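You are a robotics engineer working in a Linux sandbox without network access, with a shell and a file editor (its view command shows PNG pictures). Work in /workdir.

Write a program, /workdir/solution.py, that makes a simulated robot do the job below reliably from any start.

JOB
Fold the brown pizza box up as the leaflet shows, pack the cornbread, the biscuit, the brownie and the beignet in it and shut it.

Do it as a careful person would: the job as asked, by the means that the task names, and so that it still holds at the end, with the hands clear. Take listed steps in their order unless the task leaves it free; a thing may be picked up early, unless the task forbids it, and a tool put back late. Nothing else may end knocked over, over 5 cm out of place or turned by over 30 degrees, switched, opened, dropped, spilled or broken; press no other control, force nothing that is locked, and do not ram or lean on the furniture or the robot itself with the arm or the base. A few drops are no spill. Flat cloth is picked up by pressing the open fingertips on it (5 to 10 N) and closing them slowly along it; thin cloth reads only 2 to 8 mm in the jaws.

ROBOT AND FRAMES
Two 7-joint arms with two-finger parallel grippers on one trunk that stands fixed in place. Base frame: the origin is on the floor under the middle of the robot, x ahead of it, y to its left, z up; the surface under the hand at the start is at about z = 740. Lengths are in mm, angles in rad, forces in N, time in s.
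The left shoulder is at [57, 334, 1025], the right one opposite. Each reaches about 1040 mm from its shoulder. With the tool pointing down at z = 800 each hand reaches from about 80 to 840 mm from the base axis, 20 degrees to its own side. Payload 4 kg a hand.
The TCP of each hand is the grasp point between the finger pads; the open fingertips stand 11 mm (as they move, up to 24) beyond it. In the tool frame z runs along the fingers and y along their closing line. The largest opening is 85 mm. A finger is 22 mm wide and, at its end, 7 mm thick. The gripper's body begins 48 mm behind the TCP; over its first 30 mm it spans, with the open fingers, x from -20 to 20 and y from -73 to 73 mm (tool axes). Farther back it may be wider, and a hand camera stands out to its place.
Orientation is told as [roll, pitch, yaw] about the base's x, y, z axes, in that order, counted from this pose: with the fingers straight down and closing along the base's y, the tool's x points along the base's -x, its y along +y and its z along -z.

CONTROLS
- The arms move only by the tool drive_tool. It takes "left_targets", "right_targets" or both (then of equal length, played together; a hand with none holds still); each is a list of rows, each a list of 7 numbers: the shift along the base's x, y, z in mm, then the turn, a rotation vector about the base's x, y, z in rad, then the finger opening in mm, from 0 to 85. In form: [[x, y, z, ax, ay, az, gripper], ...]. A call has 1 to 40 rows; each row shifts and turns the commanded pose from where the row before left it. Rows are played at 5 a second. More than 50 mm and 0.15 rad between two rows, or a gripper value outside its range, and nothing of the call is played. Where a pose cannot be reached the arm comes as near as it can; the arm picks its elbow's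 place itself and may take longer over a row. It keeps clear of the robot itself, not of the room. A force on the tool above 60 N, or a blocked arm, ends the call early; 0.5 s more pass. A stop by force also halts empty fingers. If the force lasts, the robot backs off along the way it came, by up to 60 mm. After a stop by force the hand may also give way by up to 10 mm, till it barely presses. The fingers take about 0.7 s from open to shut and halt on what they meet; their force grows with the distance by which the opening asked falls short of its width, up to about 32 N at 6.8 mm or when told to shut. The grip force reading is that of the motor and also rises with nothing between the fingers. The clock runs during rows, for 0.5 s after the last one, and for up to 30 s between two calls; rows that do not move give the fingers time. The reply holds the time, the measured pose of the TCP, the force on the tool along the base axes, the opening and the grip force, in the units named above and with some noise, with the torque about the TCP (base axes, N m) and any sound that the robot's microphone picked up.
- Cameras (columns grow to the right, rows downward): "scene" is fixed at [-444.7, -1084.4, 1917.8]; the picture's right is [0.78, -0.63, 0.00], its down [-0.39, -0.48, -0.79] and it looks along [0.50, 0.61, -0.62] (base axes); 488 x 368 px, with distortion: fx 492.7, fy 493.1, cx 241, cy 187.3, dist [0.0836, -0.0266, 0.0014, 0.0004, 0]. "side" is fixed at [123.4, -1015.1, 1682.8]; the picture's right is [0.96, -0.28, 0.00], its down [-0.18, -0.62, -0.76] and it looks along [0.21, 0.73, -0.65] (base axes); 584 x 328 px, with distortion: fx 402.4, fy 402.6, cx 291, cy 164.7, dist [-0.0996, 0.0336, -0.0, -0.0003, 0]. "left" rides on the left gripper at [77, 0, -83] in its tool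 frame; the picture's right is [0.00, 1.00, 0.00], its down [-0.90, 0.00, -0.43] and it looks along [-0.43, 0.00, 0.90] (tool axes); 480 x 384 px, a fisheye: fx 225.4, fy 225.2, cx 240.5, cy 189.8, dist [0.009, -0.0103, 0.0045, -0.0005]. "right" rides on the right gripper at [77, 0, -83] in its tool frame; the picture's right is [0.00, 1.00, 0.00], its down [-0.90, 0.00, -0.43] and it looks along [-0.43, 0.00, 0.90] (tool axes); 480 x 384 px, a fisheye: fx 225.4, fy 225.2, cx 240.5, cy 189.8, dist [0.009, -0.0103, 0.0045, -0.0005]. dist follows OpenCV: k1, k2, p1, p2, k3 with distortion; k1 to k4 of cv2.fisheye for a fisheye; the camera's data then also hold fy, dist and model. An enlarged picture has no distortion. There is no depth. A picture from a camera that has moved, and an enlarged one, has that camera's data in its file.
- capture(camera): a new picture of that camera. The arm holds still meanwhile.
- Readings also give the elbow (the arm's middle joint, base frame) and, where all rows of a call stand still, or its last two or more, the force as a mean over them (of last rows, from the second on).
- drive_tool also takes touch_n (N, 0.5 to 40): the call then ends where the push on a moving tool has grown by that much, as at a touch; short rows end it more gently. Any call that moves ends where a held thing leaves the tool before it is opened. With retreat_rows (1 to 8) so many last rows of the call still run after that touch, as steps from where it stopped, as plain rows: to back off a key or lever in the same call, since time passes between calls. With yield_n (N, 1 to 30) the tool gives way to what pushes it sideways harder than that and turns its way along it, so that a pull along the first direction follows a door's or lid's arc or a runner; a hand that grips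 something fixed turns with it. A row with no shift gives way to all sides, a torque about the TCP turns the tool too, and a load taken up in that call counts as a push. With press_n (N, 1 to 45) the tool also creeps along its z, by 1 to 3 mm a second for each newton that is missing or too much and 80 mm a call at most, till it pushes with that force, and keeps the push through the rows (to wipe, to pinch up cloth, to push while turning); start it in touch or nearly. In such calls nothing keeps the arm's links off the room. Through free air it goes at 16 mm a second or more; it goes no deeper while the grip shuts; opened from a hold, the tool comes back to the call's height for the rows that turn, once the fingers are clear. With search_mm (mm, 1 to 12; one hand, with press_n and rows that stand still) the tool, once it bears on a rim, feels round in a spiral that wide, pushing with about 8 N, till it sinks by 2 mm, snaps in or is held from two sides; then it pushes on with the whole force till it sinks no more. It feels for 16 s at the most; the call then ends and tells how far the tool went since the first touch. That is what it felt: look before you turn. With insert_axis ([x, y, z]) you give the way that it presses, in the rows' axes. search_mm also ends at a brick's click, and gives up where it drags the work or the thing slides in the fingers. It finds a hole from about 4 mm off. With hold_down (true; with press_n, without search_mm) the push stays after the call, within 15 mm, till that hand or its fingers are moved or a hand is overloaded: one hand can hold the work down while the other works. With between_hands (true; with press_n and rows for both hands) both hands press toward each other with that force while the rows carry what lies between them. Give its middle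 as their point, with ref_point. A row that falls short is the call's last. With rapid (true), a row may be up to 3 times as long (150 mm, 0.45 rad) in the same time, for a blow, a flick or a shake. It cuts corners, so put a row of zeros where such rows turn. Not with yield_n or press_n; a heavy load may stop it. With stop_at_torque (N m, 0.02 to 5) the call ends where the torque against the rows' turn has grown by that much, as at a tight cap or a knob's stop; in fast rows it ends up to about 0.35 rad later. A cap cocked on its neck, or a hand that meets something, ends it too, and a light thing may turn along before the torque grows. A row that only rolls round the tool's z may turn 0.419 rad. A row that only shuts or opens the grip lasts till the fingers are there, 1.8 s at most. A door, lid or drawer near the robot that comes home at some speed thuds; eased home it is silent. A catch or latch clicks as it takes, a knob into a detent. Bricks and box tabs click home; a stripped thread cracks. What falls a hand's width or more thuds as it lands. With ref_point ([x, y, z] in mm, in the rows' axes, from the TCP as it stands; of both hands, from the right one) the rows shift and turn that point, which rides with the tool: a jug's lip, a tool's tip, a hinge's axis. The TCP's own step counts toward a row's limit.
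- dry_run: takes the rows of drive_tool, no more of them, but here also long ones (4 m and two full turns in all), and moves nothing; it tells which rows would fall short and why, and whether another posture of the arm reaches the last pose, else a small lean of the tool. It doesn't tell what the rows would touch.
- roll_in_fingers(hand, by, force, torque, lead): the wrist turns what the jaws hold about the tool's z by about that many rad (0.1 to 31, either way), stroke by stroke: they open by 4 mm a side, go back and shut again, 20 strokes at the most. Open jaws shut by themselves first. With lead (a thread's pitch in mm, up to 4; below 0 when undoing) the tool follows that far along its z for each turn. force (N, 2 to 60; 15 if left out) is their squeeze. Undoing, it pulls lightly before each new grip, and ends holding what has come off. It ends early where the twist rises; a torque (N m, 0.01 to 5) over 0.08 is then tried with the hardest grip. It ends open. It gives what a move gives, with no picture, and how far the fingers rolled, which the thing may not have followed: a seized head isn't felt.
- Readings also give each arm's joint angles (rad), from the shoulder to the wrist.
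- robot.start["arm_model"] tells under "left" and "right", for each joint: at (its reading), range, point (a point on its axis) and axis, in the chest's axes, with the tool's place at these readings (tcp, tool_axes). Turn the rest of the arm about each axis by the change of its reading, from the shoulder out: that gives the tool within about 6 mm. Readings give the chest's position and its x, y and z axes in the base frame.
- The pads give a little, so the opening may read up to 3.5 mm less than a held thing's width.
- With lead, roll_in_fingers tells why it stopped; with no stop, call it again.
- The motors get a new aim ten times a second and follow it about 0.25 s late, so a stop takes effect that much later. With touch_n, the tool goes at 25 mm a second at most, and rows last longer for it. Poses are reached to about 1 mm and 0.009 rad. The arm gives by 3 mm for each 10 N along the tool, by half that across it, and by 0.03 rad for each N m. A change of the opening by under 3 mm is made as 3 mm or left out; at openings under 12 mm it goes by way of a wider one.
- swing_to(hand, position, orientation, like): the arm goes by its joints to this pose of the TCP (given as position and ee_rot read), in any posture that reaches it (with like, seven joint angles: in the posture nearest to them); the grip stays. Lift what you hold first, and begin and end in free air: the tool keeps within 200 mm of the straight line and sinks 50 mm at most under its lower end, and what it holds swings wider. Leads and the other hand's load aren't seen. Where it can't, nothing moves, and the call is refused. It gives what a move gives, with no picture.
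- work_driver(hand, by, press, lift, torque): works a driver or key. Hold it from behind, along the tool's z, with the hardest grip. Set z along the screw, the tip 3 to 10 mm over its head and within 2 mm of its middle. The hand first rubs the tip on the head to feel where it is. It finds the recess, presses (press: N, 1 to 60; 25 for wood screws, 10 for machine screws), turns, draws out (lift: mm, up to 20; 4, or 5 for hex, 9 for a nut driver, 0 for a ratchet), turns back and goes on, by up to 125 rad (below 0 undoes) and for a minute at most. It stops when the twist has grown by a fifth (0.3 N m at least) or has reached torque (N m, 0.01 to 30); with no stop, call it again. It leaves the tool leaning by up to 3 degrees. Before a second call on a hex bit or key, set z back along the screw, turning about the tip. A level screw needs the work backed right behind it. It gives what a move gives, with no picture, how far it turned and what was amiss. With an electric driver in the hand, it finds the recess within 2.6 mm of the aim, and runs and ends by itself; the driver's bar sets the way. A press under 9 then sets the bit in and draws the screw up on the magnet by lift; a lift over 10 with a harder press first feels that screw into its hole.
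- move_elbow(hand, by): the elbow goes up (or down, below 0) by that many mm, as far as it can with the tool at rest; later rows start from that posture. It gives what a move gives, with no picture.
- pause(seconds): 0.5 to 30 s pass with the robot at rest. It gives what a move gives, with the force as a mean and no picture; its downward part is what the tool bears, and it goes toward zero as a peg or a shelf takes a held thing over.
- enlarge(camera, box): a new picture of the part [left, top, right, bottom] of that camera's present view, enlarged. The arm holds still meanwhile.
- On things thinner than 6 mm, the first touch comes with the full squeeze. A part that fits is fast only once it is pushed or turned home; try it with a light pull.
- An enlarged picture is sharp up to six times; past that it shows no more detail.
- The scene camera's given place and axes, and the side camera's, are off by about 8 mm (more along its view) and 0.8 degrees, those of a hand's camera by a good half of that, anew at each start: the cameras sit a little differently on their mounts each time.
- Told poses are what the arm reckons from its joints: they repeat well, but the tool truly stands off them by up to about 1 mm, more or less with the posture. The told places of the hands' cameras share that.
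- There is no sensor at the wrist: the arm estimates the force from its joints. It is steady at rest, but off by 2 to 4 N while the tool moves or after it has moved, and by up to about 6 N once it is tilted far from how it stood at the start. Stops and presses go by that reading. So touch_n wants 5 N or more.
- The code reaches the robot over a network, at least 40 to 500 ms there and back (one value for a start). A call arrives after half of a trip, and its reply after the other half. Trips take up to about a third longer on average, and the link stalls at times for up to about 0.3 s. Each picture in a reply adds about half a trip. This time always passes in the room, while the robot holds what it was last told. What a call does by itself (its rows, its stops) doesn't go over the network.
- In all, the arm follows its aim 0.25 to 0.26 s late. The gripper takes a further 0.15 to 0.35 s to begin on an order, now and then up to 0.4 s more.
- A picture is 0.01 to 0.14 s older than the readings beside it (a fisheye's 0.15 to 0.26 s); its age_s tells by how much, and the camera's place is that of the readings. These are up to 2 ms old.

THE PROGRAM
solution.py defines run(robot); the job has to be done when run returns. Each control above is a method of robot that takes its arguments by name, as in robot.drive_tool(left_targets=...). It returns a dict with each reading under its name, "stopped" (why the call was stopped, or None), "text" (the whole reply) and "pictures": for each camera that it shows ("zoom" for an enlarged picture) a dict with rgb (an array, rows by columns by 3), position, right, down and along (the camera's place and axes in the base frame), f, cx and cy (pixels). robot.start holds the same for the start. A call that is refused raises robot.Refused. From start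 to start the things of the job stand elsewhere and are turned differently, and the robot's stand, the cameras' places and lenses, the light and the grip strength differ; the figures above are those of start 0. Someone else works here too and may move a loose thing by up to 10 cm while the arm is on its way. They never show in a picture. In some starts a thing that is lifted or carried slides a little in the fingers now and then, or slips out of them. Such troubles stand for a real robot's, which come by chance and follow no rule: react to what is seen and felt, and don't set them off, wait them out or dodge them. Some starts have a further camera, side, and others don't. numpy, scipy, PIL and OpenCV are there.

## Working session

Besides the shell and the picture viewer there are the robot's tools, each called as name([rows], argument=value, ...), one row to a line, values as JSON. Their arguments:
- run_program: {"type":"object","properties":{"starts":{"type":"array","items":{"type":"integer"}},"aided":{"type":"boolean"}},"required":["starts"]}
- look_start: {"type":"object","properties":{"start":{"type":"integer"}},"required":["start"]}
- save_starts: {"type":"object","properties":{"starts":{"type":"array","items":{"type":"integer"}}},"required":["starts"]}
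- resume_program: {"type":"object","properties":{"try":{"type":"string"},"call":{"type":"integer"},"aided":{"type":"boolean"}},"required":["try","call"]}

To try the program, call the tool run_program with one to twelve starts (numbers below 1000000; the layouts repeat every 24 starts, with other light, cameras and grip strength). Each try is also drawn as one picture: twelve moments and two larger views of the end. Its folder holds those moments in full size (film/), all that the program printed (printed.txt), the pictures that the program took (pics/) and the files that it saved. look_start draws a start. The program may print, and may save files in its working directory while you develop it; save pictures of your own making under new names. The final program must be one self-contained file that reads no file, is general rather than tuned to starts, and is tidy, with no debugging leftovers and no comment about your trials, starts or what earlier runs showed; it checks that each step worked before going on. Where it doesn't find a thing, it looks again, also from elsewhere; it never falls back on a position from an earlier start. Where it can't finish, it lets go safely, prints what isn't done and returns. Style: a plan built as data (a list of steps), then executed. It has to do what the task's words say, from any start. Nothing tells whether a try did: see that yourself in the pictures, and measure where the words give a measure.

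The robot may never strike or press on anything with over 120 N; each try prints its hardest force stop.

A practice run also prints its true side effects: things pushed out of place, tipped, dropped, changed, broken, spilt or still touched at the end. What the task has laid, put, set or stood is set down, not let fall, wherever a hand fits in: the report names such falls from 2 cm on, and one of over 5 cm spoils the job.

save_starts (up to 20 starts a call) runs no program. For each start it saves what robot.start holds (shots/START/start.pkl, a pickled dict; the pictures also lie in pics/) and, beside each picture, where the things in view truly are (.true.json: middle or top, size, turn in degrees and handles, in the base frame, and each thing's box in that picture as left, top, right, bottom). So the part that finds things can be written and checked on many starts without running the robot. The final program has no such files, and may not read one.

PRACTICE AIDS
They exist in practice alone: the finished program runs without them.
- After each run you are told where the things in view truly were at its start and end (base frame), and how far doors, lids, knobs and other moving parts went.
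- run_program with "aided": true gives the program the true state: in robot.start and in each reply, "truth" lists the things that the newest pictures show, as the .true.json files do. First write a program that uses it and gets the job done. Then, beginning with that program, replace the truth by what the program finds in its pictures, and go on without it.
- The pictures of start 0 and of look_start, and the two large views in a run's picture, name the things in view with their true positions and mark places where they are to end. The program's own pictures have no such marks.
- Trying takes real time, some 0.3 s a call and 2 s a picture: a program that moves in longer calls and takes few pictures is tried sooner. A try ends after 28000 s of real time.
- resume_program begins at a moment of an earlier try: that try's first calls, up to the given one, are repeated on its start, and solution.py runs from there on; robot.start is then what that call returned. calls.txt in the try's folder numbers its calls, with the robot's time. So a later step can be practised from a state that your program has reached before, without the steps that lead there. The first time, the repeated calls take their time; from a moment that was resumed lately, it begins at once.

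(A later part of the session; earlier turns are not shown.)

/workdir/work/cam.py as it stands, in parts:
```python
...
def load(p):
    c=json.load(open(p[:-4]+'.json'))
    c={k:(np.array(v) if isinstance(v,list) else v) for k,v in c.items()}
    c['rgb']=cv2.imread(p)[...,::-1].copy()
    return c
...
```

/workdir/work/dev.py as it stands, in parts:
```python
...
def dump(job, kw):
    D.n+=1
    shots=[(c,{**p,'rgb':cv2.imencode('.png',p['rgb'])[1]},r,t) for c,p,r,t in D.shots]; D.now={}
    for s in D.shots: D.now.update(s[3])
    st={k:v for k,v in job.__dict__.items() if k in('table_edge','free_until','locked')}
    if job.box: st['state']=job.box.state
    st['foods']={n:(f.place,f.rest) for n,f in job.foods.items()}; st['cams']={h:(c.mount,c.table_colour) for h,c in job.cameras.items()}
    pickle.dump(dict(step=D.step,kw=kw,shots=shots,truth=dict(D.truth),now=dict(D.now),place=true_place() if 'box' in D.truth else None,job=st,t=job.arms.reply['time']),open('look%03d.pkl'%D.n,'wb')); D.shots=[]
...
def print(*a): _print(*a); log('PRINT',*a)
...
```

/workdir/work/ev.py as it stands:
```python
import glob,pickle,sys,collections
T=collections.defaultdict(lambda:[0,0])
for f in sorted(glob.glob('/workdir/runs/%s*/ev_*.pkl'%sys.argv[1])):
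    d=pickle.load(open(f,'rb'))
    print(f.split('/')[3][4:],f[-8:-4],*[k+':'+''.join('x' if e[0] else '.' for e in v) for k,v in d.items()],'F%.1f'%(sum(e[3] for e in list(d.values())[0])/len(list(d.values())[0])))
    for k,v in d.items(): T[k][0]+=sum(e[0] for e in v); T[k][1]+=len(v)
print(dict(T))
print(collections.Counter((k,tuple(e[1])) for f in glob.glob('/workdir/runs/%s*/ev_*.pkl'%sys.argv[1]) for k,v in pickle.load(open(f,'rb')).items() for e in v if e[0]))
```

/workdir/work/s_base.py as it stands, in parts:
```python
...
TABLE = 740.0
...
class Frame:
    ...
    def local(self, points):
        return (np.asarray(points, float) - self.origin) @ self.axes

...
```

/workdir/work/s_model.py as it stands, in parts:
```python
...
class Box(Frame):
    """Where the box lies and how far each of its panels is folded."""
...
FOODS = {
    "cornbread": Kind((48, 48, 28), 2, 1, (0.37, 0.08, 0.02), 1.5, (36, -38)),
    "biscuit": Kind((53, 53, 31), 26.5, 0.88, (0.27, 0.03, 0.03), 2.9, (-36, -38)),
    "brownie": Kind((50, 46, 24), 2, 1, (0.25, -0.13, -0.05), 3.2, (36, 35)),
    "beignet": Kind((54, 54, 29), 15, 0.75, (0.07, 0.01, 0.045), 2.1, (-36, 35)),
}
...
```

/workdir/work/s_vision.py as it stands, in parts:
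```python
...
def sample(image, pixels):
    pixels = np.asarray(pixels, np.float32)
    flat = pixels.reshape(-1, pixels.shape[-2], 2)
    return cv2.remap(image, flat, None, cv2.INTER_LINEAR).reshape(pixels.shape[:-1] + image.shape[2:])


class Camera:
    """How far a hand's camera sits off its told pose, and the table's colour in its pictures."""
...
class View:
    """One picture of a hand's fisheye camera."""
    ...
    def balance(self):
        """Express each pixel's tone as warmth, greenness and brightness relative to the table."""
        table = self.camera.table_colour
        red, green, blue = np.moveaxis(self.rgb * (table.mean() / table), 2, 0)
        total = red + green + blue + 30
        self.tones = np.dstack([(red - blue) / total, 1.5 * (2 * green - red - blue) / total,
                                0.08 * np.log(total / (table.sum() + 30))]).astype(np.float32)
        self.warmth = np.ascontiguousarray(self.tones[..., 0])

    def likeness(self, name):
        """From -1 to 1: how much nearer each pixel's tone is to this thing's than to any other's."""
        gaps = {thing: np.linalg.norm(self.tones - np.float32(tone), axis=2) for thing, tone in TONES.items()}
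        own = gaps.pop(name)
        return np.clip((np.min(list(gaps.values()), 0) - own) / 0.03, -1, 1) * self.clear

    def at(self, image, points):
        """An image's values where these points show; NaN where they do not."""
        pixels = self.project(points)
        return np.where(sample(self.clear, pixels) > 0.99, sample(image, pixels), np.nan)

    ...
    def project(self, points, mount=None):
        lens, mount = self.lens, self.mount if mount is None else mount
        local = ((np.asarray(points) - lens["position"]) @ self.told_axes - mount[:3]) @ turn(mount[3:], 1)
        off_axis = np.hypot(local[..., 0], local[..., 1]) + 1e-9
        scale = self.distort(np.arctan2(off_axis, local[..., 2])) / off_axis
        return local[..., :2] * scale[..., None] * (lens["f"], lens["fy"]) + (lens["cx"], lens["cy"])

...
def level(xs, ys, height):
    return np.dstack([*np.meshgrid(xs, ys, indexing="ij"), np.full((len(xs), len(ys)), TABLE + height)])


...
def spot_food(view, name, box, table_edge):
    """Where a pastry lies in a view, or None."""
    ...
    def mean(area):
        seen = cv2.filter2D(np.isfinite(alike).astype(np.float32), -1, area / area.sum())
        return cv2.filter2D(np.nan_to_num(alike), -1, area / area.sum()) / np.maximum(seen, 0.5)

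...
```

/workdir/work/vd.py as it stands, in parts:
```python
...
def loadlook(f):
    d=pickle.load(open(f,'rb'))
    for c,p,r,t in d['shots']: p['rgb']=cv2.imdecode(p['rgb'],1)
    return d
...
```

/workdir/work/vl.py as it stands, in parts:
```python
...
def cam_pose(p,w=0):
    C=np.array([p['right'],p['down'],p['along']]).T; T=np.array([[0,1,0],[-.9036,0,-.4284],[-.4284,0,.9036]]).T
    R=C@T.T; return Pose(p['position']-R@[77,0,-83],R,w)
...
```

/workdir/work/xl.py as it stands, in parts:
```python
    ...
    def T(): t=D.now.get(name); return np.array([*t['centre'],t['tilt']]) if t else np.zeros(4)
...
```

```bash
cd /workdir/runs; awk '/^===== .*biscuit/,/^===== .*brownie/' 053_start73/log.txt | grep -v "F:\|^XX" | cut -c1-200 | sed -n '26,62p'; echo; awk '/^===== .*biscuit/,/^===== .*brownie/' 053_start81/log.txt | grep -v "F:\|^XX" | cut -c1-160 | sed -n '1,20p'; grep -c "left the tool" 053_*/log.txt
```

```text
 t255  xpack:1441 l[-281,193,48] F[0,-1,-2] w59/0 | 
 t257  xpack:1442 l[-282,193,46] F[0,-1,-2] w50/0 | 
 t259  xpack:1444 l[-282,193,40] F[-0,-1,-2] w50/0 | 
 t260  xpack:1444 l[-282,193,38] F[-1,-0,-2] w50/0 | 
 t261  xpack:1444 l[-281,193,36] F[-0,1,-1] w50/0 | 
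 t262  xpack:1444 l[-281,194,33] F[0,0,-1] w50/0 | 
 t263  xpack:1444 l[-281,193,31] F[0,-1,1] w50/2 | 
 t265  xpack:1444 l[-281,193,21] F[-0,1,3] w51/5 | 
 t272 tra xpack:1446 l[-281,193,82] F[0,-0,-2] w51/4 | bisc(340,13,827,0)
 t273 tra xpack:1446 l[-242,199,81] F[-1,0,-2] w51/4 | bisc(377,0,826,0)
 t274 tra xpack:1446 l[-282,193,82] F[0,2,-2] w51/3 | bisc(339,14,827,0)
 t280  xpack:1447 l[-281,193,22] F[-1,-0,-2] w51/4 | bisc(340,14,767,0)
 t282 set let_go:212 l[-282,193,24] F[-1,-0,-2] w59/0 | bisc(340,14,765,0)
 t283 tra xpack:1447 l[-281,193,53] F[-1,1,-3] w59/0 | 
 t284 tra xpack:1436 l[-281,193,54] F[-1,1,-3] w66/0 | 
 t286  xpack:1442 l[-281,193,46] F[-0,0,-1] w51/0 | 
 t288  xpack:1444 l[-281,194,40] F[-0,1,-3] w51/0 | 
 t289  xpack:1444 l[-281,194,38] F[0,1,-2] w51/0 | 
 t290  xpack:1444 l[-280,194,36] F[-1,-1,-1] w51/0 | 
 t291  xpack:1444 l[-280,193,33] F[0,-0,-2] w51/0 | 
 t292  xpack:1444 l[-280,193,29] F[-1,-1,-1] w51/0 | bisc(341,13,765,0)
 t295  xpack:1444 l[-281,194,19] F[-0,1,-1] w50/0 | bisc(340,13,765,0)
 t302 tra xpack:1446 l[-281,194,81] F[2,0,-2] w50/0 | 
 t303 tra xpack:1446 l[-242,198,81] F[-0,-1,-2] w50/0 | 
 t305 tra xpack:1446 l[-281,193,82] F[0,1,-1] w50/0 | 
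 t310  xpack:1447 l[-282,193,21] F[-1,1,-1] w50/0 | bisc(339,14,765,0)
 t312 set let_go:212 l[-282,193,23] F[-1,1,-1] w59/0 | 
 t313 tra xpack:1447 l[-281,192,53] F[1,-0,-4] w59/0 | 
 t315 tra xpack:1436 l[-282,194,54] F[0,-2,-2] w65/0 | 
 t318  xpack:1439 l[-281,193,22] F[0,-0,-2] w65/0 | 
 t320  xpack:1439 l[-281,193,20] F[0,-1,-2] w54/0 | 
 t322  xpack:1440 l[-281,193,21] F[0,-1,-2] w59/0 | 
 t323  xpack:1441 l[-281,193,49] F[0,-1,-3] w59/0 | 
 t325  xpack:1442 l[-281,193,46] F[1,-1,-2] w50/0 | 
 t327  xpack:1444 l[-281,193,40] F[-2,-1,-2] w50/0 | 
 t328  xpack:1444 l[-281,193,38] F[-0,-1,-1] w50/0 | 
 t329  xpack:1444 l[-281,193,36] F[-1,-1,-2] w50/0 | 

===== 3 pack the biscuit t214.8 real 269
 t217 tra seek:1009 l[-196,251,189] F[2,2,0] w0/16 | 
FOOD 4 corn[398.7 191.    1.6]r10e[0.7 0. ] bisc[396.6 103.6  -3.1]r10e[0.6 0.6] brow[485.8 184.2  89.3]r10e[0.8 0.2] beig[480.   99.8   3.6]r10e[-0.   0.8] 
GRIP Grip(heading=np.float64(251.93578761063264), lean=0, width=53)
 t219 tra xpack:1426 l[-205,277,138] F[-1,1,0] w65/0 | 
FOOD 5 still (array([-0.4,  1.5,  3. ]), array([0.2, 2. ])) 
GRIP Grip(heading=np.float64(239.92996145435333), lean=0, width=53)
 t221 tra xpack:1436 l[-206,276,53] F[-0,1,1] w65/0 | bisc(421,120,765,0)
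 t224  xpack:1442 l[-206,277,47] F[-1,1,1] w50/0 | 
 t225  xpack:1444 l[-206,277,40] F[0,1,0] w50/0 | 
 t226  xpack:1444 l[-205,277,39] F[0,1,2] w50/0 | 
 t227  xpack:1444 l[-205,277,38] F[-0,1,5] w50/0 | 
 t228  xpack:1444 l[-204,277,37] F[0,-0,7] w52/2 e[2,-0,3] | 
 t230  xpack:1444 l[-202,277,36] F[1,1,11] w53/3 e[4,-0,6] | 
 t232  xpack:1444 l[-206,278,19] F[-2,1,0] w50/0 | bisc(410,135,765,0)
 t238 tra xpack:1446 l[-206,277,81] F[0,1,-1] w50/0 | 
 t240 tra xpack:1446 l[-166,274,81] F[-2,2,0] w50/0 | 
 t241 tra xpack:1446 l[-206,277,83] F[1,2,-1] w50/0 | 
 t247  xpack:1447 l[-205,277,22] F[-0,2,-1] w50/0 | 
 t248 set let_go:212 l[-206,277,23] F[0,2,-1] w59/0 | 
053_start73/log.txt:0
053_start76/log.txt:0
053_start80/log.txt:0
053_start81/log.txt:0
```

```bash
cd /workdir/runs; for d in 049_*; do echo == $d; grep -h '^XX' $d/log.txt | cut -c4-; done; cd ../work; python3 ev.py 048 | cut -c1-200 | head -16; cat ../runs/052_start76/log.txt | cut -c1-150 | tail -25
```

```text
== 049_start1022
corn 0.8:.....x.. F0.1-2.8 l0.6 1.1:........ F0.0-0.2 l-0.1 1.4:........ F0.0-0.7 l0.2 1.7:........ F0.0-0.7 l0.5 2.0:........ F0.0-0.8 l0.4
bisc 1.8:........ F0.0-1.2 l0.5 2.2:........ F0.0-2.0 l0.8 2.6:........ F0.1-2.5 l0.7 3.0:........ F0.7-3.6 l0.9
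beig 0.8:........ F0.1-1.2 l0.5 1.1:........ F0.5-1.5 l0.6 1.4:........ F0.4-2.1 l0.9 1.7:.x...... F0.1-1.7 l0.5 2.0:........ F0.5-2.5 l0.6 2.3:........ F1.0-2.3 l0.7
== 049_start51
corn 0.8:.x...... F0.0-0.4 l0.4 1.1:........ F0.0-0.5 l0.3 1.4:........ F0.0-1.7 l0.5 1.7:........ F0.2-2.0 l0.6 2.0:.....x F0.7-2.1 l0.6
bisc 1.8:........ F0.0-0.7 l0.3 2.2:........ F0.0-2.1 l0.6 2.6:........ F0.8-2.9 l0.7 3.0:........ F1.9-3.9 l1.1
brow 2.0:.x...... F0.0-1.3 l0.0 2.5:x
beig 0.8:........ F0.0-0.4 l0.3 1.1:........ F0.0-1.2 l0.5 1.4:........ F0.1-2.1 l0.6 1.7:........ F1.4-5.9 l0.6 2.0:..x..... F0.0-5.6 l0.4 2.3:........ F0.1-0.9 l0.2
== 049_start70
corn 0.8:.....x.. F0.0-1.8 l0.6 1.1:........ F0.0-0.2 l-0.5 1.4:........ F0.0-0.1 l-0.2 1.7:........ F0.0-0.1 l0.1 2.0:........ F0.0-0.1 l0.4
bisc 1.8:........ F0.1-2.0 l0.6 2.2:........ F0.8-3.0 l0.7 2.6:x....... F0.0-0.1 l0.5 3.0:........ F0.0-0.1 l-0.1
brow 2.0:.x.x F0.6-1.3 l0.5
beig 0.8:........ F0.0-1.5 l0.7 1.1:........ F0.3-1.6 l0.6 1.4:........ F0.3-5.3 l0.6 1.7:...x.... F0.1-5.2 l0.3 2.0:........ F0.0-0.1 l0.5 2.3:........ F0.0-0.8 l0.3
== 049_start73
corn 0.8:........ F0.2-5.2 l0.6 1.1:...x.... F0.0-5.2 l0.1 1.4:........ F0.0-0.1 l0.2 1.7:........ F0.0-0.2 l0.5 2.0:........ F0.0-0.9 l0.1
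bisc 1.8:........ F0.1-2.8 l0.7 2.2:........ F0.2-3.1 l0.8 2.6:x....... F0.0-0.2 l-0.0 3.0:........ F0.0-0.1 l0.4
brow 2.0:.x...... F0.0-1.2 l0.4 2.5:.x F1.3-1.3 l0.1
start54 brow centred:x.....x shift:.....x. turn:...x... two:....... first:....... twoc:x.x...x more:.....x. ramp:....... moving:..x...x F1.1
start54 corn centred:.xx.... shift:....x.x turn:....... two:xxxxxxx first:....... twoc:....... more:....... ramp:....... moving:....... F2.3
start61 beig centred:x..x... shift:xx..... turn:....... two:xxxx..x first:....... twoc:....... more:....... ramp:.xxx.x. moving:.xx.... F2.4
start61 brow centred:....x.. shift:...x.x. turn:x..x... two:xxx.... first:....... twoc:xxx.... more:..x.... ramp:....... moving:..x.... F1.0
start61 corn centred:..x.... shift:xxx.... turn:....... two:..xxx.x first:....... twoc:....... more:....... ramp:....... moving:....x.. F2.4
start67 brow centred:....... shift:.x..... turn:..x..x. two:....... first:.x..... twoc:x..x... more:....... ramp:....... moving:..x.x.. F1.1
start67 corn centred:....... shift:..x.... turn:....... two:.xx.xxx first:....... twoc:....... more:....... ramp:....... moving:....... F2.2
start69 beig centred:.x..... shift:.x..... turn:.....xx two:x.xx... first:....... twoc:...x.x. more:....... ramp:...xx.x moving:x..x..x F2.4
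start69 brow centred:....... shift:x...... turn:...x... two:.xxxx.. first:....... twoc:.....xx more:.x....x ramp:....... moving:.x....x F1.3
start69 corn centred:x...... shift:....x.. turn:.....x. two:.x....x first:....... twoc:....... more:....... ramp:.x..xx. moving:.x..... F2.3
{'centred': [10, 70], 'shift': [15, 70], 'turn': [9, 70], 'two': [33, 70], 'first': [1, 70], 'twoc': [12, 70], 'more': [4, 70], 'ramp': [10, 70], 'moving': [14, 70]}
Counter({('two', ('', 'stopped in row 8 (')): 17, ('two', ('', 'stopped in row 9 (')): 8, ('ramp', ('stopped in row 11 ',)): 7, ('moving', ('stopped in row 7 (',)): 5, ('shift', ('stopped in row 7 (',cat: ../runs/052_start76/log.txt: No such file or directory
```

```bash
cd /workdir/work; head -30 xi.py; echo ...; head -30 xg.py; echo ...; head -24 xh.py; ls ../runs | sed -n '/^038/,/^047/p' | tr '\n' ' '; cat ../runs/046_start70/log.txt | grep XX | head -30 | cut -c1-200;  cat ../runs/047_start70/log.txt | grep XX | head -30 | cut -c1-200
```

```text
def grasp(arms, opening):
    r=arms.robot.r; y=arms.aim['left'].axes[:,1]
    def row(o,dy=0,dz=0): return [*(y*dy+Z*dz).tolist(),0,0,0,float(o)]
    def go(rows,**k): return r.drive_tool(left_targets=rows,**k)
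    series=[]
    for i in range(10):
        go([row(70,(1.5 if i%2 else -1.5),-.6)]+[row(70)]*2)
        q=go([row(opening,0,.6)]); S=[r.capture(camera='left') for k in range(20)]; p=r.pause(seconds=.5)
        if not i: log('XX',S[0]['text'][:300].replace('\n','|'),list(S[0]))
        log('XX',D.step[9:13],q['left_gripper_width'],q['left_grasp_force'],q['stopped'],'%.2f'%(p['time']-q['time']),p['left_gripper_width'],p['left_grasp_force'])
        series.append([(s['pictures']['left']['rgb'][200:330,140:340],s['pictures']['left'].get('age_s')) for s in S])
    pickle.dump(series,open('series_%s.pkl'%D.step[9:13],'wb'))
    go([row(opening+10,0)]*3); go([row(opening+10,0,20)]*5); arms.wait(.5); arms.aim['left']=arms.measured('left')
    raise Skip
class Skip(Exception): pass
def xpack(job,name,attempt=0):
    box=job.box; real=box.state.copy()
    food=seek(job,name); food.kind=FOODS[name]=food.kind._replace(spot=tuple(box.local(food.origin)[:2]))
    arms=job.arms
    def over(height,opening,dy=0): return Frame(*food.place[:2]).tip((0,dy,height),jaw_axes(grip.heading,grip.lean),grip.width)._replace(opening=opening)
    grip = choose_grip(job, food)
    arms.travel(left=over(135, grip.width + 12))
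    food = job.foods[name] = still_there(job, name, 12)
    grip = choose_grip(job, food)
    arms.travel(25, left=over(100, grip.width + 12))
    arms.travel(25, left=over(food.rest + food.kind.size[2] + 10, grip.width + 12))
    still_there(job, name, (16, 6))
    arms.follow(2, touch=6, left=over(food.rest + GRIP_HEIGHT, grip.width + 12))
    still_there(job, name, (18, 10))
...

def grasp(arms, opening):
    r=arms.robot.r
    def row(o,dz=0): return [0,0,dz,0,0,0,float(o)]
    def go(rows,**k): return r.drive_tool(left_targets=rows,**k)
    film=[]
    for i in range(6):
        go([row(55)]*3); r.pause(seconds=.5)
        q=go([row(43,.7),row(43,-.7),row(43,0)][:2+i%2])
        P=[r.capture(camera='left')['pictures']['left']['rgb'] for k in range(7)]; p=r.pause(seconds=1)
        film.append(P); log('XX film',q['left_gripper_width'],q['left_grasp_force'],'->',p['left_gripper_width'],p['left_grasp_force'],'%.1f'%(p['time']-q['time']))
    pickle.dump(film,open('film.pkl','wb'))
    V={'base':lambda:[go([row(43)]*10)],'step6':lambda:[go([row(49.5)]*3),go([row(43)]*10)],'ramp1':lambda:[go([row(o) for o in range(54,43,-1)]+[row(43)]*10)],
       'ramp3':lambda:[go([row(o) for o in (52,49,46)]+[row(43)]*10)],'moving':lambda:[go([row(43,.6*(-1)**k) for k in range(10)])],'o45':lambda:[go([row(45)]*10)],
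       'two':lambda:[go([row(46.6)]*3),go([row(43.4)]*10)],'one':lambda:[go([row(43)])],'o44':lambda:[go([row(44)]*10)],'rapid':lambda:[go([row(43)]*10,rapid=True)]}
    out={k:[] for k in V}
    for i in range(8):
      for k,f in V.items():
        go([row(55)]*3); q=f()[-1]; p=r.pause(seconds=1)
        out[k].append(f"{p['left_gripper_width']}/{p['left_grasp_force']:.0f}"+('!' if q['stopped'] else ''))
    for k in V: log('XX',k,*out[k])
    go([row(66)]*3); raise SystemExit
...

_grasp=grasp
def grasp(arms, opening):
    r=arms.robot.r
    def row(o,dz=0): return [0,0,dz,0,0,0,float(o)]
    def go(rows,**k): return r.drive_tool(left_targets=rows,**k)
    out=[]
    for i in range(12):
        go([row(opening+3.3)]*4); q=go([row(opening)]*4)
        if q['stopped']: go([row(opening)]*4)
        p=r.pause(seconds=1)
        out.append(f"{p['left_gripper_width']-opening:.1f}/{p['left_grasp_force']:.0f}"+('!' if q['stopped'] else ''))
        go([row(opening+7)]*3)
        if q['stopped'] or p['left_gripper_width']<opening-.55: break
    arms.wait(.5); arms.adopt('left')
    o=_grasp(arms,opening)
    log('XX',D.step[9:13],*out,'=> %.1f'%(opening-o),arms.reply['left_grasp_force'])
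    return o
def xpack(job,name,attempt=0):
    box=job.box; real=box.state.copy()
    food=seek(job,name); food.kind=FOODS[name]=food.kind._replace(spot=tuple(box.local(food.origin)[:2]))
    arms=job.arms
    def over(height,opening,dy=0): return Frame(*food.place[:2]).tip((0,dy,height),jaw_axes(grip.heading,grip.lean),grip.width)._replace(opening=opening)
    grip = choose_grip(job, food)
038_start73 039_start73 040_start73 041_start73 042_start73 043_start73 044_start73 045_start65 045_start66 045_start67 045_start68 045_start69 045_start70 045_start71 045_start73 046_start70 047_start70 XX nokeys dict_keys(['stopped', 'text', 'every row is in reach', 'truth', 'pictures']) every row is in reach
XX taken ['stopped', 'text', 'taken', 'pictures']
XX corn 46.7 3.0 None 2.90 47.2 2.4
XX corn 46.1 6.3 None 3.00 46.4 5.8
XX corn 47.2 1.4 None 3.10 47.2 1.7
XX corn 47.2 2.0 None 2.90 47.2 2.9
XX corn 47.2 1.7 None 2.90 47.2 1.3
XX corn 47.2 2.5 None 3.10 47.2 2.7
XX corn 47.2 1.4 None 2.90 47.2 1.2
XX corn 47.2 2.6 None 2.90 47.2 3.0
XX corn 47.2 1.7 None 2.90 47.2 1.3
XX corn 47.2 2.0 None 3.00 47.2 2.7
XX taken ['stopped', 'text', 'taken', 'pictures']
XX bisc 50.9 4.4 None 2.90 50.9 4.2
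XX bisc 50.9 3.9 None 2.90 50.9 4.4
XX bisc 50.9 4.1 None 2.80 50.9 4.3
XX bisc 50.4 15.9 None 2.90 49.6 0.0
XX bisc 49.6 0.1 None 2.90 49.6 0.1
XX bisc 49.6 0.0 None 2.90 49.6 0.0
XX bisc 49.6 0.1 None 2.90 49.6 0.0
XX bisc 49.6 0.0 None 2.90 49.6 0.0
XX bisc 49.6 0.1 None 2.90 49.6 0.1
XX bisc 49.6 0.0 None 2.80 49.6 0.1
XX taken ['stopped', 'text', 'taken', 'pictures']
XX brow 42.4 1.9 None 2.80 42.4 2.3
XX brow 41.3 2.0 None 3.00 41.3 2.5
XX brow 41.6 1.4 None 2.90 41.6 2.5
XX brow 40.8 2.5 None 2.80 40.8 2.3
XX brow 41.9 1.5 None 2.90 42.4 1.8
XX brow 40.8 2.0 None 3.00 40.8 2.4
XX brow 41.9 1.7 None 2.90 42.4 2.1
```

```bash
cd /workdir/work
cat v13.py; echo ----; cat vl.py; echo ---; cat vd.py; echo ---; cat sh1.py; nproc
```

```text
src=open('/workdir/work/v10.py').read().split("if __name__")[0]
exec(src)
vs=open('s_vision.py').read(); i=vs.index('def spot_food'); code=vs[i:].replace("    if contrast[i, j] < 0.5:","    return contrast[i,j],xs[i]-table_edge\n    if contrast[i, j] < 0.5:")
exec(code)
cv2.setNumThreads(1)
R=pickle.load(open('beig_res.pkl','rb'))
def one(r):
    d,v,b,t=view_of(r[0]); return spot_food(v,'beignet',b,d['job']['table_edge'])
with Pool(2) as p: Q=p.map(one,R)
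bad=[(r[0][14:-4],np.round(q,2)) for r,q in zip(R,Q) if r[1] is not None and r[3][0] is not None and np.abs(r[3][0]-r[1][:2]).max()>30]; print(bad)
G=np.array([q for r,q in zip(R,Q) if r[2]]); print(np.percentile(G,[0,1,5,20,50,95,100],axis=0))
G=np.array([q for r,q in zip(R,Q) if r[3][0] is None]); print(np.percentile(G,[50,95,100],axis=0))
----
import pickle,glob,json,time
exec(open('/workdir/work/s_base.py').read()+open('/workdir/work/s_model.py').read()+open('/workdir/work/s_vision.py').read())
from vd import *
np.set_printoptions(precision=2,suppress=True,linewidth=200)
def pose_of(r,h):
    return Pose(np.array(r[h+'_position'],float),Rotation.from_euler('xyz',r[h+'_ee_rot']).as_matrix()@FINGERS_DOWN,r[h+'_gripper_width'])
def start(s):
    st=pickle.load(open(f'/workdir/shots/{s}/start.pkl','rb')); T={}
    for f in glob.glob(f'/workdir/shots/{s}/pics/*.true.json'):
        for t in json.load(open(f))['things']: T[t['name']]=t
    return st,T
def cam_pose(p,w=0):
    C=np.array([p['right'],p['down'],p['along']]).T; T=np.array([[0,1,0],[-.9036,0,-.4284],[-.4284,0,.9036]]).T
    R=C@T.T; return Pose(p['position']-R@[77,0,-83],R,w)
def views_of(d,cams): return [View(c,cams[c],p,cam_pose(p,r.get(c+'_gripper_width',0))) for c,p,r,t in d['shots']]
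def true_box(d):
    b=Box(*d['place']); T=dict(d['truth'])
    for n in b.angles:
        if n in T: b.angles[n]=T[n]['now']
    return b
def draw(v,solids,k=2,img=None):
    im=cv2.resize(v.lens['rgb'] if img is None else img,None,fx=k,fy=k,interpolation=cv2.INTER_CUBIC)
    l,i,n=v.silhouette(solids)
    for p in v.project(np.hstack(solids)[l,i]): cv2.circle(im,tuple(np.round(((p+.5)*k-.5)*8).astype(int)),8,(255,0,0),-1,shift=3)
    return im
---
import pickle,glob,cv2,numpy as np
def loadlook(f):
    d=pickle.load(open(f,'rb'))
    for c,p,r,t in d['shots']: p['rgb']=cv2.imdecode(p['rgb'],1)
    return d
def looks(run): return sorted(glob.glob(f'/workdir/runs/{run}/look*.pkl'))
def mont(ims,cols,out='/workdir/work/m.png',k=1):
    ims=[cv2.resize(i,None,fx=k,fy=k,interpolation=cv2.INTER_AREA) if k!=1 else i for i in ims]
    h=max(i.shape[0] for i in ims);w=max(i.shape[1] for i in ims)
    ims=[np.pad(i if i.ndim==3 else np.dstack([i]*3),((0,h-i.shape[0]),(0,w-i.shape[1]),(0,0))) for i in ims]
    while len(ims)%cols: ims.append(np.zeros_like(ims[0]))
    cv2.imwrite(out,np.vstack([np.hstack(ims[i:i+cols]) for i in range(0,len(ims),cols)])[...,::-1])
---
import sys,pickle,cv2,numpy as np
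fs=sys.argv[2:]; ims=[]
for f in fs:
    d=pickle.load(open(f,'rb'))
    for c,p,r,t in d['shots']:
        ims.append(cv2.imdecode(p['rgb'],1)[...,::-1])
n=len(ims); w=min(n,3); 
while len(ims)%w: ims.append(np.zeros_like(ims[0]))
cv2.imwrite(sys.argv[1],np.vstack([np.hstack(ims[i:i+w]) for i in range(0,len(ims),w)]))
2
```

```bash
cd /workdir/work; cat v10.py | head -40; cat > v14.py <<'EOF'
# spot_food over all saved left looks of given runs, for all foods: misses, false finds, errors
import sys; from multiprocessing import Pool
exec(open('/workdir/work/vl.py').read())
cv2.setNumThreads(1)
def view_of(f):
    d=loadlook(f); j=d['job']; sh=[s for s in d['shots'] if s[0]=='left']
    if not sh or 'state' not in j: return None
    c,p,r,t=sh[-1]; cam=Camera(); cam.mount[:],cam.table_colour=j['cams']['left']
    b=Box(); b.state=np.array(j['state'])
    return d,View('left',cam,p,cam_pose(p,r.get('left_gripper_width',0) if r else 0)),b,t
def one(f):
    d=pickle.load(open(f,'rb')); kw=d['kw']
    if not('food' in kw or 'still' in kw) or d['step']=='find the blank': return []
    x=view_of(f)
    if not x: return []
    d,v,b,t=x; out=[]
    for n in ([kw['still']] if 'still' in kw else FOODS):
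        fd=spot_food(v,n,b,d['job']['table_edge']); tr=t.get(n)
        vis=0; inbox=False
        if tr:
            c=np.array(tr['centre'],float); patch=level(c[0]+np.arange(-18,19,6),c[1]+np.arange(-18,19,6),c[2]-TABLE+12)
            vis=np.isfinite(v.at(v.warmth,patch)).mean(); inbox=bool(np.all(np.abs(b.local(c)[:2])<86))
        out.append(dict(f=f,n=n,still='still' in kw,h=v.lens['position'][2]-TABLE,vis=vis,inbox=inbox,true=None if not tr else np.array(tr['centre'][:2],float),found=None if not fd else fd.place,rest=fd and fd.rest,right=v.told_axes[:2,0]))
    return out
if __name__=='__main__':
    F=sorted(sum([glob.glob('/workdir/runs/%s*/look*.pkl'%p) for p in sys.argv[2:]],[]))
    with Pool(2) as p: R=sum(p.map(one,F,4),[])
    pickle.dump(R,open(sys.argv[1],'wb'))
EOF
cat > v15.py <<'EOF'
import pickle,sys,numpy as np,collections
R=pickle.load(open(sys.argv[1],'rb')); G=collections.defaultdict(list)
for r in R:
    k='inbox' if r['inbox'] else ('still %s'%('high' if r['h']>200 else 'mid' if r['h']>135 else 'low') if r['still'] else 'seek')
    if r['true'] is not None and r['vis']>.9: G[r['n'],k].append(r)
for k in sorted(G):
    L=G[k]; E=np.array([r['found'][:2]-r['true'] for r in L if r['found'] is not None]); e=np.linalg.norm(E,axis=1)
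    a=np.abs([(r['found'][:2]-r['true'])@r['right'] for r in L if r['found'] is not None])
    miss=[r['f'].split('/')[3][:3]+'_'+r['f'].split('/')[3][9:]+':'+r['f'][-7:-4] for r in L if r['found'] is None or np.linalg.norm(r['found'][:2]-r['true'])>8]
    print(*k,len(L),'err %.1f %.1f %.1f'%tuple(np.percentile(e,[50,95,100])),'along %.1f %.1f'%tuple(np.percentile(a,[50,95])),'miss',len(miss),*miss[:7])
print('false',[(r['n'][:4],r['f'][14:-4]) for r in R if r['found'] is not None and (r['true'] is None or np.linalg.norm(r['found'][:2]-r['true'])>25)][:20])
EOF
time python3 v14.py food0.pkl 051 037 035 045; python3 v15.py food0.pkl
```

```text
exec(open('/workdir/work/vl.py').read())
import sys
from multiprocessing import Pool
def cases():
    out=[]
    for f in sorted(glob.glob('/workdir/runs/0[234][0-9]_*/look*.pkl')):
        run=f.split('/')[-2]
        if int(run[:3])<26: continue
        d=pickle.load(open(f,'rb')); k=d['kw']
        if 'cams' not in d['job']: continue
        if 'food' in k and int(f[-7:-4])>1 or k.get('still')=='beignet': out.append(f)
    return out
def view_of(f):
    d=loadlook(f); j=d['job']; cams={h:Camera() for h in HANDS}
    for h in HANDS: cams[h].mount[:],cams[h].table_colour=j['cams'][h]
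    sh=[s for s in d['shots'] if s[0]=='left']
    c,p,r,t=sh[-1]; v=View(c,cams[c],p,cam_pose(p,66 if 'still' in d['kw'] else 0))
    b=Box(); b.state=np.array(j['state']); return d,v,b,t
def tone(f):
    d,v,b,t=view_of(f)
    if 'beignet' in t: x,y,z=t['beignet']['centre']
    elif 'beignet' in d['job']['foods']: x,y=d['job']['foods']['beignet'][0][:2]; z=TABLE+24
    else: return None
    P=level(x+np.arange(-15,16,3),y+np.arange(-15,16,3),z-TABLE+14); px=v.project(P); ok=sample(v.clear,px)>.99
    if ok.mean()<.8: return None
    T=sample(v.tones,px)[ok]
    return f,list(d['kw'])[0],v.lens['position'][2]-TABLE,T.mean(0),np.mean(v.at(v.likeness('beignet'),P)[ok])
if __name__=='__main__':
    C=cases(); pickle.dump(C,open('beig_cases.pkl','wb'))
    with Pool(4) as p: R=[r for r in p.map(tone,C) if r]
    print(len(C),len(R))
    for r in sorted(R,key=lambda r:r[4])[:25]: print(r[0][14:],r[1],round(r[2]),(r[3]*100).round(1),'%.2f'%r[4])
    A=np.array([r[3] for r in R]); print(np.percentile(A*100,[2,10,50,90,98],axis=0))
beignet inbox 47 err 2.8 4.3 5.0 along 2.0 4.1 miss 0
beignet seek 179 err 1.2 2.7 8.3 along 0.7 2.3 miss 2 035_53:034 035_53:041
beignet still high 32 err 0.9 2.3 3.2 along 0.4 1.2 miss 0
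biscuit inbox 90 err 2.6 5.1 6.0 along 1.2 3.8 miss 5 051_79:064 051_79:069 051_79:090 051_79:092 051_79:097
biscuit seek 101 err 1.4 3.4 3.9 along 1.0 3.0 miss 0
biscuit still high 33 err 1.4 3.1 4.5 along 0.7 1.3 miss 0
biscuit still low 1 err 1.9 1.9 1.9 along 0.5 0.5 miss 0
biscuit still mid 3 err 1.7 2.3 2.4 along 0.9 2.1 miss 0
brownie inbox 72 err 1.5 4.5 6.5 along 1.0 4.4 miss 0
brownie seek 146 err 1.8 5.6 6.6 along 1.1 3.5 miss 0
brownie still high 27 err 2.5 4.3 4.5 along 0.7 2.0 miss 0
cornbread inbox 115 err 4.1 6.1 7.4 along 1.1 2.3 miss 0
cornbread seek 70 err 1.3 2.4 10.9 along 0.7 1.9 miss 1 035_59:034
cornbread still high 31 err 1.3 2.3 2.4 along 0.8 1.6 miss 0
false []
real	2m27.763s
user	4m41.003s
sys	0m7.651s
```

```bash
cd /workdir/work; sed -i "s/r\['vis'\]>.9:/(r['vis']>.9 or r['still']):/" v15.py; python3 v15.py food0.pkl | grep -v "seek\|inbox"; cat > v16.py <<'EOF'
# tones of each food's top over saved looks
exec(open('/workdir/work/v14.py').read().split("def one")[0])
R=pickle.load(open('food0.pkl','rb')); F=sorted({r['f'] for r in R})
def one(f):
    d,v,b,t=view_of(f); out=[]
    for n in FOODS:
        if n not in t: continue
        x,y,z=t[n]['centre']; P=level(x+np.arange(-12,13,3),y+np.arange(-12,13,3),z-TABLE+FOODS[n].size[2]/2); px=v.project(P); ok=sample(v.clear,px)>.99
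        if ok.mean()<.6: continue
        out.append((f,n,np.median(sample(v.tones,px)[ok],0),np.median(sample(v.rgb,px)[ok],0),np.mean(v.at(v.likeness(n),P)[ok]),v.camera.table_colour))
    return out
with Pool(2) as p: T=sum(p.map(one,F,4),[])
pickle.dump(T,open('tones.pkl','wb'))
for n in FOODS:
    L=sorted([t for t in T if t[1]==n],key=lambda t:t[4]); print(n,len(L)); print(np.percentile([t[2]*100 for t in L],[0,2,10,50,90,98,100],axis=0).T.round(0))
    for t in L[:(9 if n=='biscuit' else 4)]: print('  ',t[0][14:-4],(t[2]*100).round(0),t[3].round(0),'%.2f'%t[4],t[5].round(0))
EOF
python3 v16.py
```

```text
beignet still high 32 err 0.9 2.3 3.2 along 0.4 1.2 miss 0
cornbread 294
[[25. 31. 36. 37. 38. 38. 39.]
 [ 7.  7.  8. 10. 13. 20. 25.]
 [-3. -2. -1.  1.  3.  4.  5.]]
   051_start74/look070 [25. 23.  5.] [254. 236. 106.] 0.31 [104. 110. 111.]
   051_start79/look056 [27. 20.  2.] [254. 235. 114.] 0.51 [136. 151. 166.]
   051_start79/look052 [28. 20.  2.] [254. 235. 112.] 0.62 [136. 151. 166.]
   051_start79/look069 [27. 24.  3.] [255. 247. 114.] 0.66 [136. 151. 166.]
biscuit 319
[[ 5. 22. 27. 27. 28. 29. 29.]
 [ 0.  1.  2.  4.  5. 11. 16.]
 [-5. -1. -0.  2.  4.  5.  5.]]
   051_start74/look070 [15. 15.  5.] [254. 253. 166.] -0.93 [104. 110. 111.]
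   045_start68/look019 [ 5.  2. -5.] [52. 55. 54.] -0.67 [102. 117. 130.]
   045_start66/look019 [ 5.  0. -4.] [45. 44. 41.] -0.49 [66. 73. 82.]
   051_start79/look092 [20. 16.  3.] [255. 254. 158.] -0.27 [136. 151. 166.]
   051_start79/look069 [21. 14.  3.] [255. 245. 153.] -0.14 [136. 151. 166.]
   051_start79/look064 [21. 13.  3.] [255. 240. 152.] 0.07 [136. 151. 166.]
   051_start79/look090 [22. 12.  3.] [255. 237. 148.] 0.21 [136. 151. 166.]
   051_start79/look097 [22. 11.  3.] [255. 234. 148.] 0.23 [136. 151. 166.]
   051_start74/look058 [22. 10.  5.] [254. 219. 128.] 0.31 [104. 110. 111.]
brownie 397
[[ 22.  23.  24.  25.  26.  26.  26.]
 [-14. -14. -13. -13. -12. -12.  -7.]
 [ -9.  -8.  -7.  -5.  -4.  -3.  -1.]]
   051_start74/look070 [23. -7. -1.] [135.  93.  65.] 0.08 [104. 110. 111.]
   051_start84/look045 [ 24. -12.  -4.] [66. 41. 29.] 0.88 [85. 87. 90.]
   035_start1022/look033 [ 26. -13.  -5.] [82. 52. 38.] 1.00 [105. 112. 122.]
   035_start1022/look034 [ 26. -13.  -4.] [86. 55. 41.] 1.00 [105. 112. 122.]
beignet 413
[[ 2.  5.  6.  7.  7.  8.  8.]
 [-2. -1.  0.  1.  1.  2.  5.]
 [-8.  2.  3.  5.  6.  7.  8.]]
   035_start61/look038 [ 3. -2. -5.] [48. 45. 43.] -0.98 [93. 94. 95.]
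   037_start68/look034 [ 5.  1. -8.] [35. 35. 35.] -0.83 [102. 117. 130.]
   045_start68/look003 [ 5.  0. -7.] [40. 40. 41.] -0.80 [102. 117. 130.]
   045_start71/look003 [ 3. -0. -4.] [48. 48. 46.] -0.60 [82. 87. 89.]Traceback (most recent call last):
  File "/workdir/work/v15.py", line 7, in <module>
    L=G[k]; E=np.array([r['found'][:2]-r['true'] for r in L if r['found'] is not None]); e=np.linalg.norm(E,axis=1)
                                                                                           ~~~~~~~~~~~~~~^^^^^^^^^^
    return sqrt(add.reduce(s, axis=axis, keepdims=keepdims))
                ~~~~~~~~~~^^^^^^^^^^^^^^^^^^^^^^^^^^^^^^^^^
numpy.exceptions.AxisError: axis 1 is out of bounds for array of dimension 1
```

```bash
cd /workdir/work; python3 - <<'EOF'
s=open('s_vision.py').read()
s=s.replace("""        red, green, blue = np.moveaxis(self.rgb * (table.mean() / table), 2, 0)
""","""        red, green, blue = np.moveaxis(self.rgb * (table.mean() / table), 2, 0)
        overexposed = self.rgb[..., 0] > 248  # there, red is reckoned from the other two
        red = np.maximum(red, overexposed * (green + 0.8 * (green - blue)))
""")
open('s_vision.py','w').write(s)
s=open('v14.py').read()
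s=s.replace("r.get('left_gripper_width',0) if r else 0","FOODS[d['kw']['still']].size[0]+12 if 'still' in d['kw'] else 0")
open('v14.py','w').write(s)
EOF
time python3 v14.py food1.pkl 051 037 035 045; python3 v15.py food1.pkl
```

```text
beignet inbox 47 err 2.8 4.3 5.0 along 2.1 4.1 miss 0
beignet seek 179 err 1.2 2.7 8.3 along 0.7 2.3 miss 2 035_53:034 035_53:041
beignet still high 32 err 0.9 2.3 3.2 along 0.4 1.2 miss 0
beignet still low 30 err 6.7 11.6 12.3 along 1.4 3.1 miss 11 037_69:061 037_71:063 051_74:072 051_77:077 051_77:085 051_78:069 051_78:074
beignet still mid 32 err 1.8 8.2 9.5 along 0.6 1.8 miss 4 051_77:076 051_77:084 051_78:078 051_78:092
biscuit inbox 90 err 2.5 4.5 5.6 along 1.4 3.0 miss 0
biscuit seek 101 err 1.4 3.4 3.9 along 1.0 3.0 miss 0
biscuit still high 33 err 1.4 3.1 4.5 along 0.7 1.3 miss 0
biscuit still low 34 err 2.2 4.1 9.9 along 0.7 1.9 miss 1 051_79:058
biscuit still mid 33 err 2.0 3.8 4.7 along 0.7 1.9 miss 0
brownie inbox 72 err 1.5 4.5 6.5 along 1.0 4.4 miss 0
brownie seek 146 err 1.8 5.6 6.6 along 1.1 3.5 miss 0
brownie still high 27 err 2.5 4.3 4.5 along 0.7 2.0 miss 0
brownie still low 26 err 1.9 3.4 3.6 along 0.8 2.2 miss 0
brownie still mid 27 err 2.4 3.3 4.0 along 1.1 2.6 miss 0
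cornbread inbox 115 err 4.1 6.1 7.4 along 1.1 2.3 miss 0
cornbread seek 70 err 1.3 2.4 10.9 along 0.7 1.9 miss 1 035_59:034
cornbread still high 31 err 1.3 2.3 2.4 along 0.8 1.6 miss 0
cornbread still low 29 err 3.1 15.2 15.7 along 1.3 3.8 miss 7 037_65:036 037_70:038 045_65:005 045_70:005 051_74:042 051_79:044 051_82:039
cornbread still mid 31 err 2.3 14.1 15.6 along 0.8 2.1 miss 5 037_65:035 037_70:037 045_66:004 051_79:043 051_85:035
false []
real	2m33.307s
user	4m54.926s
sys	0m5.532s
```

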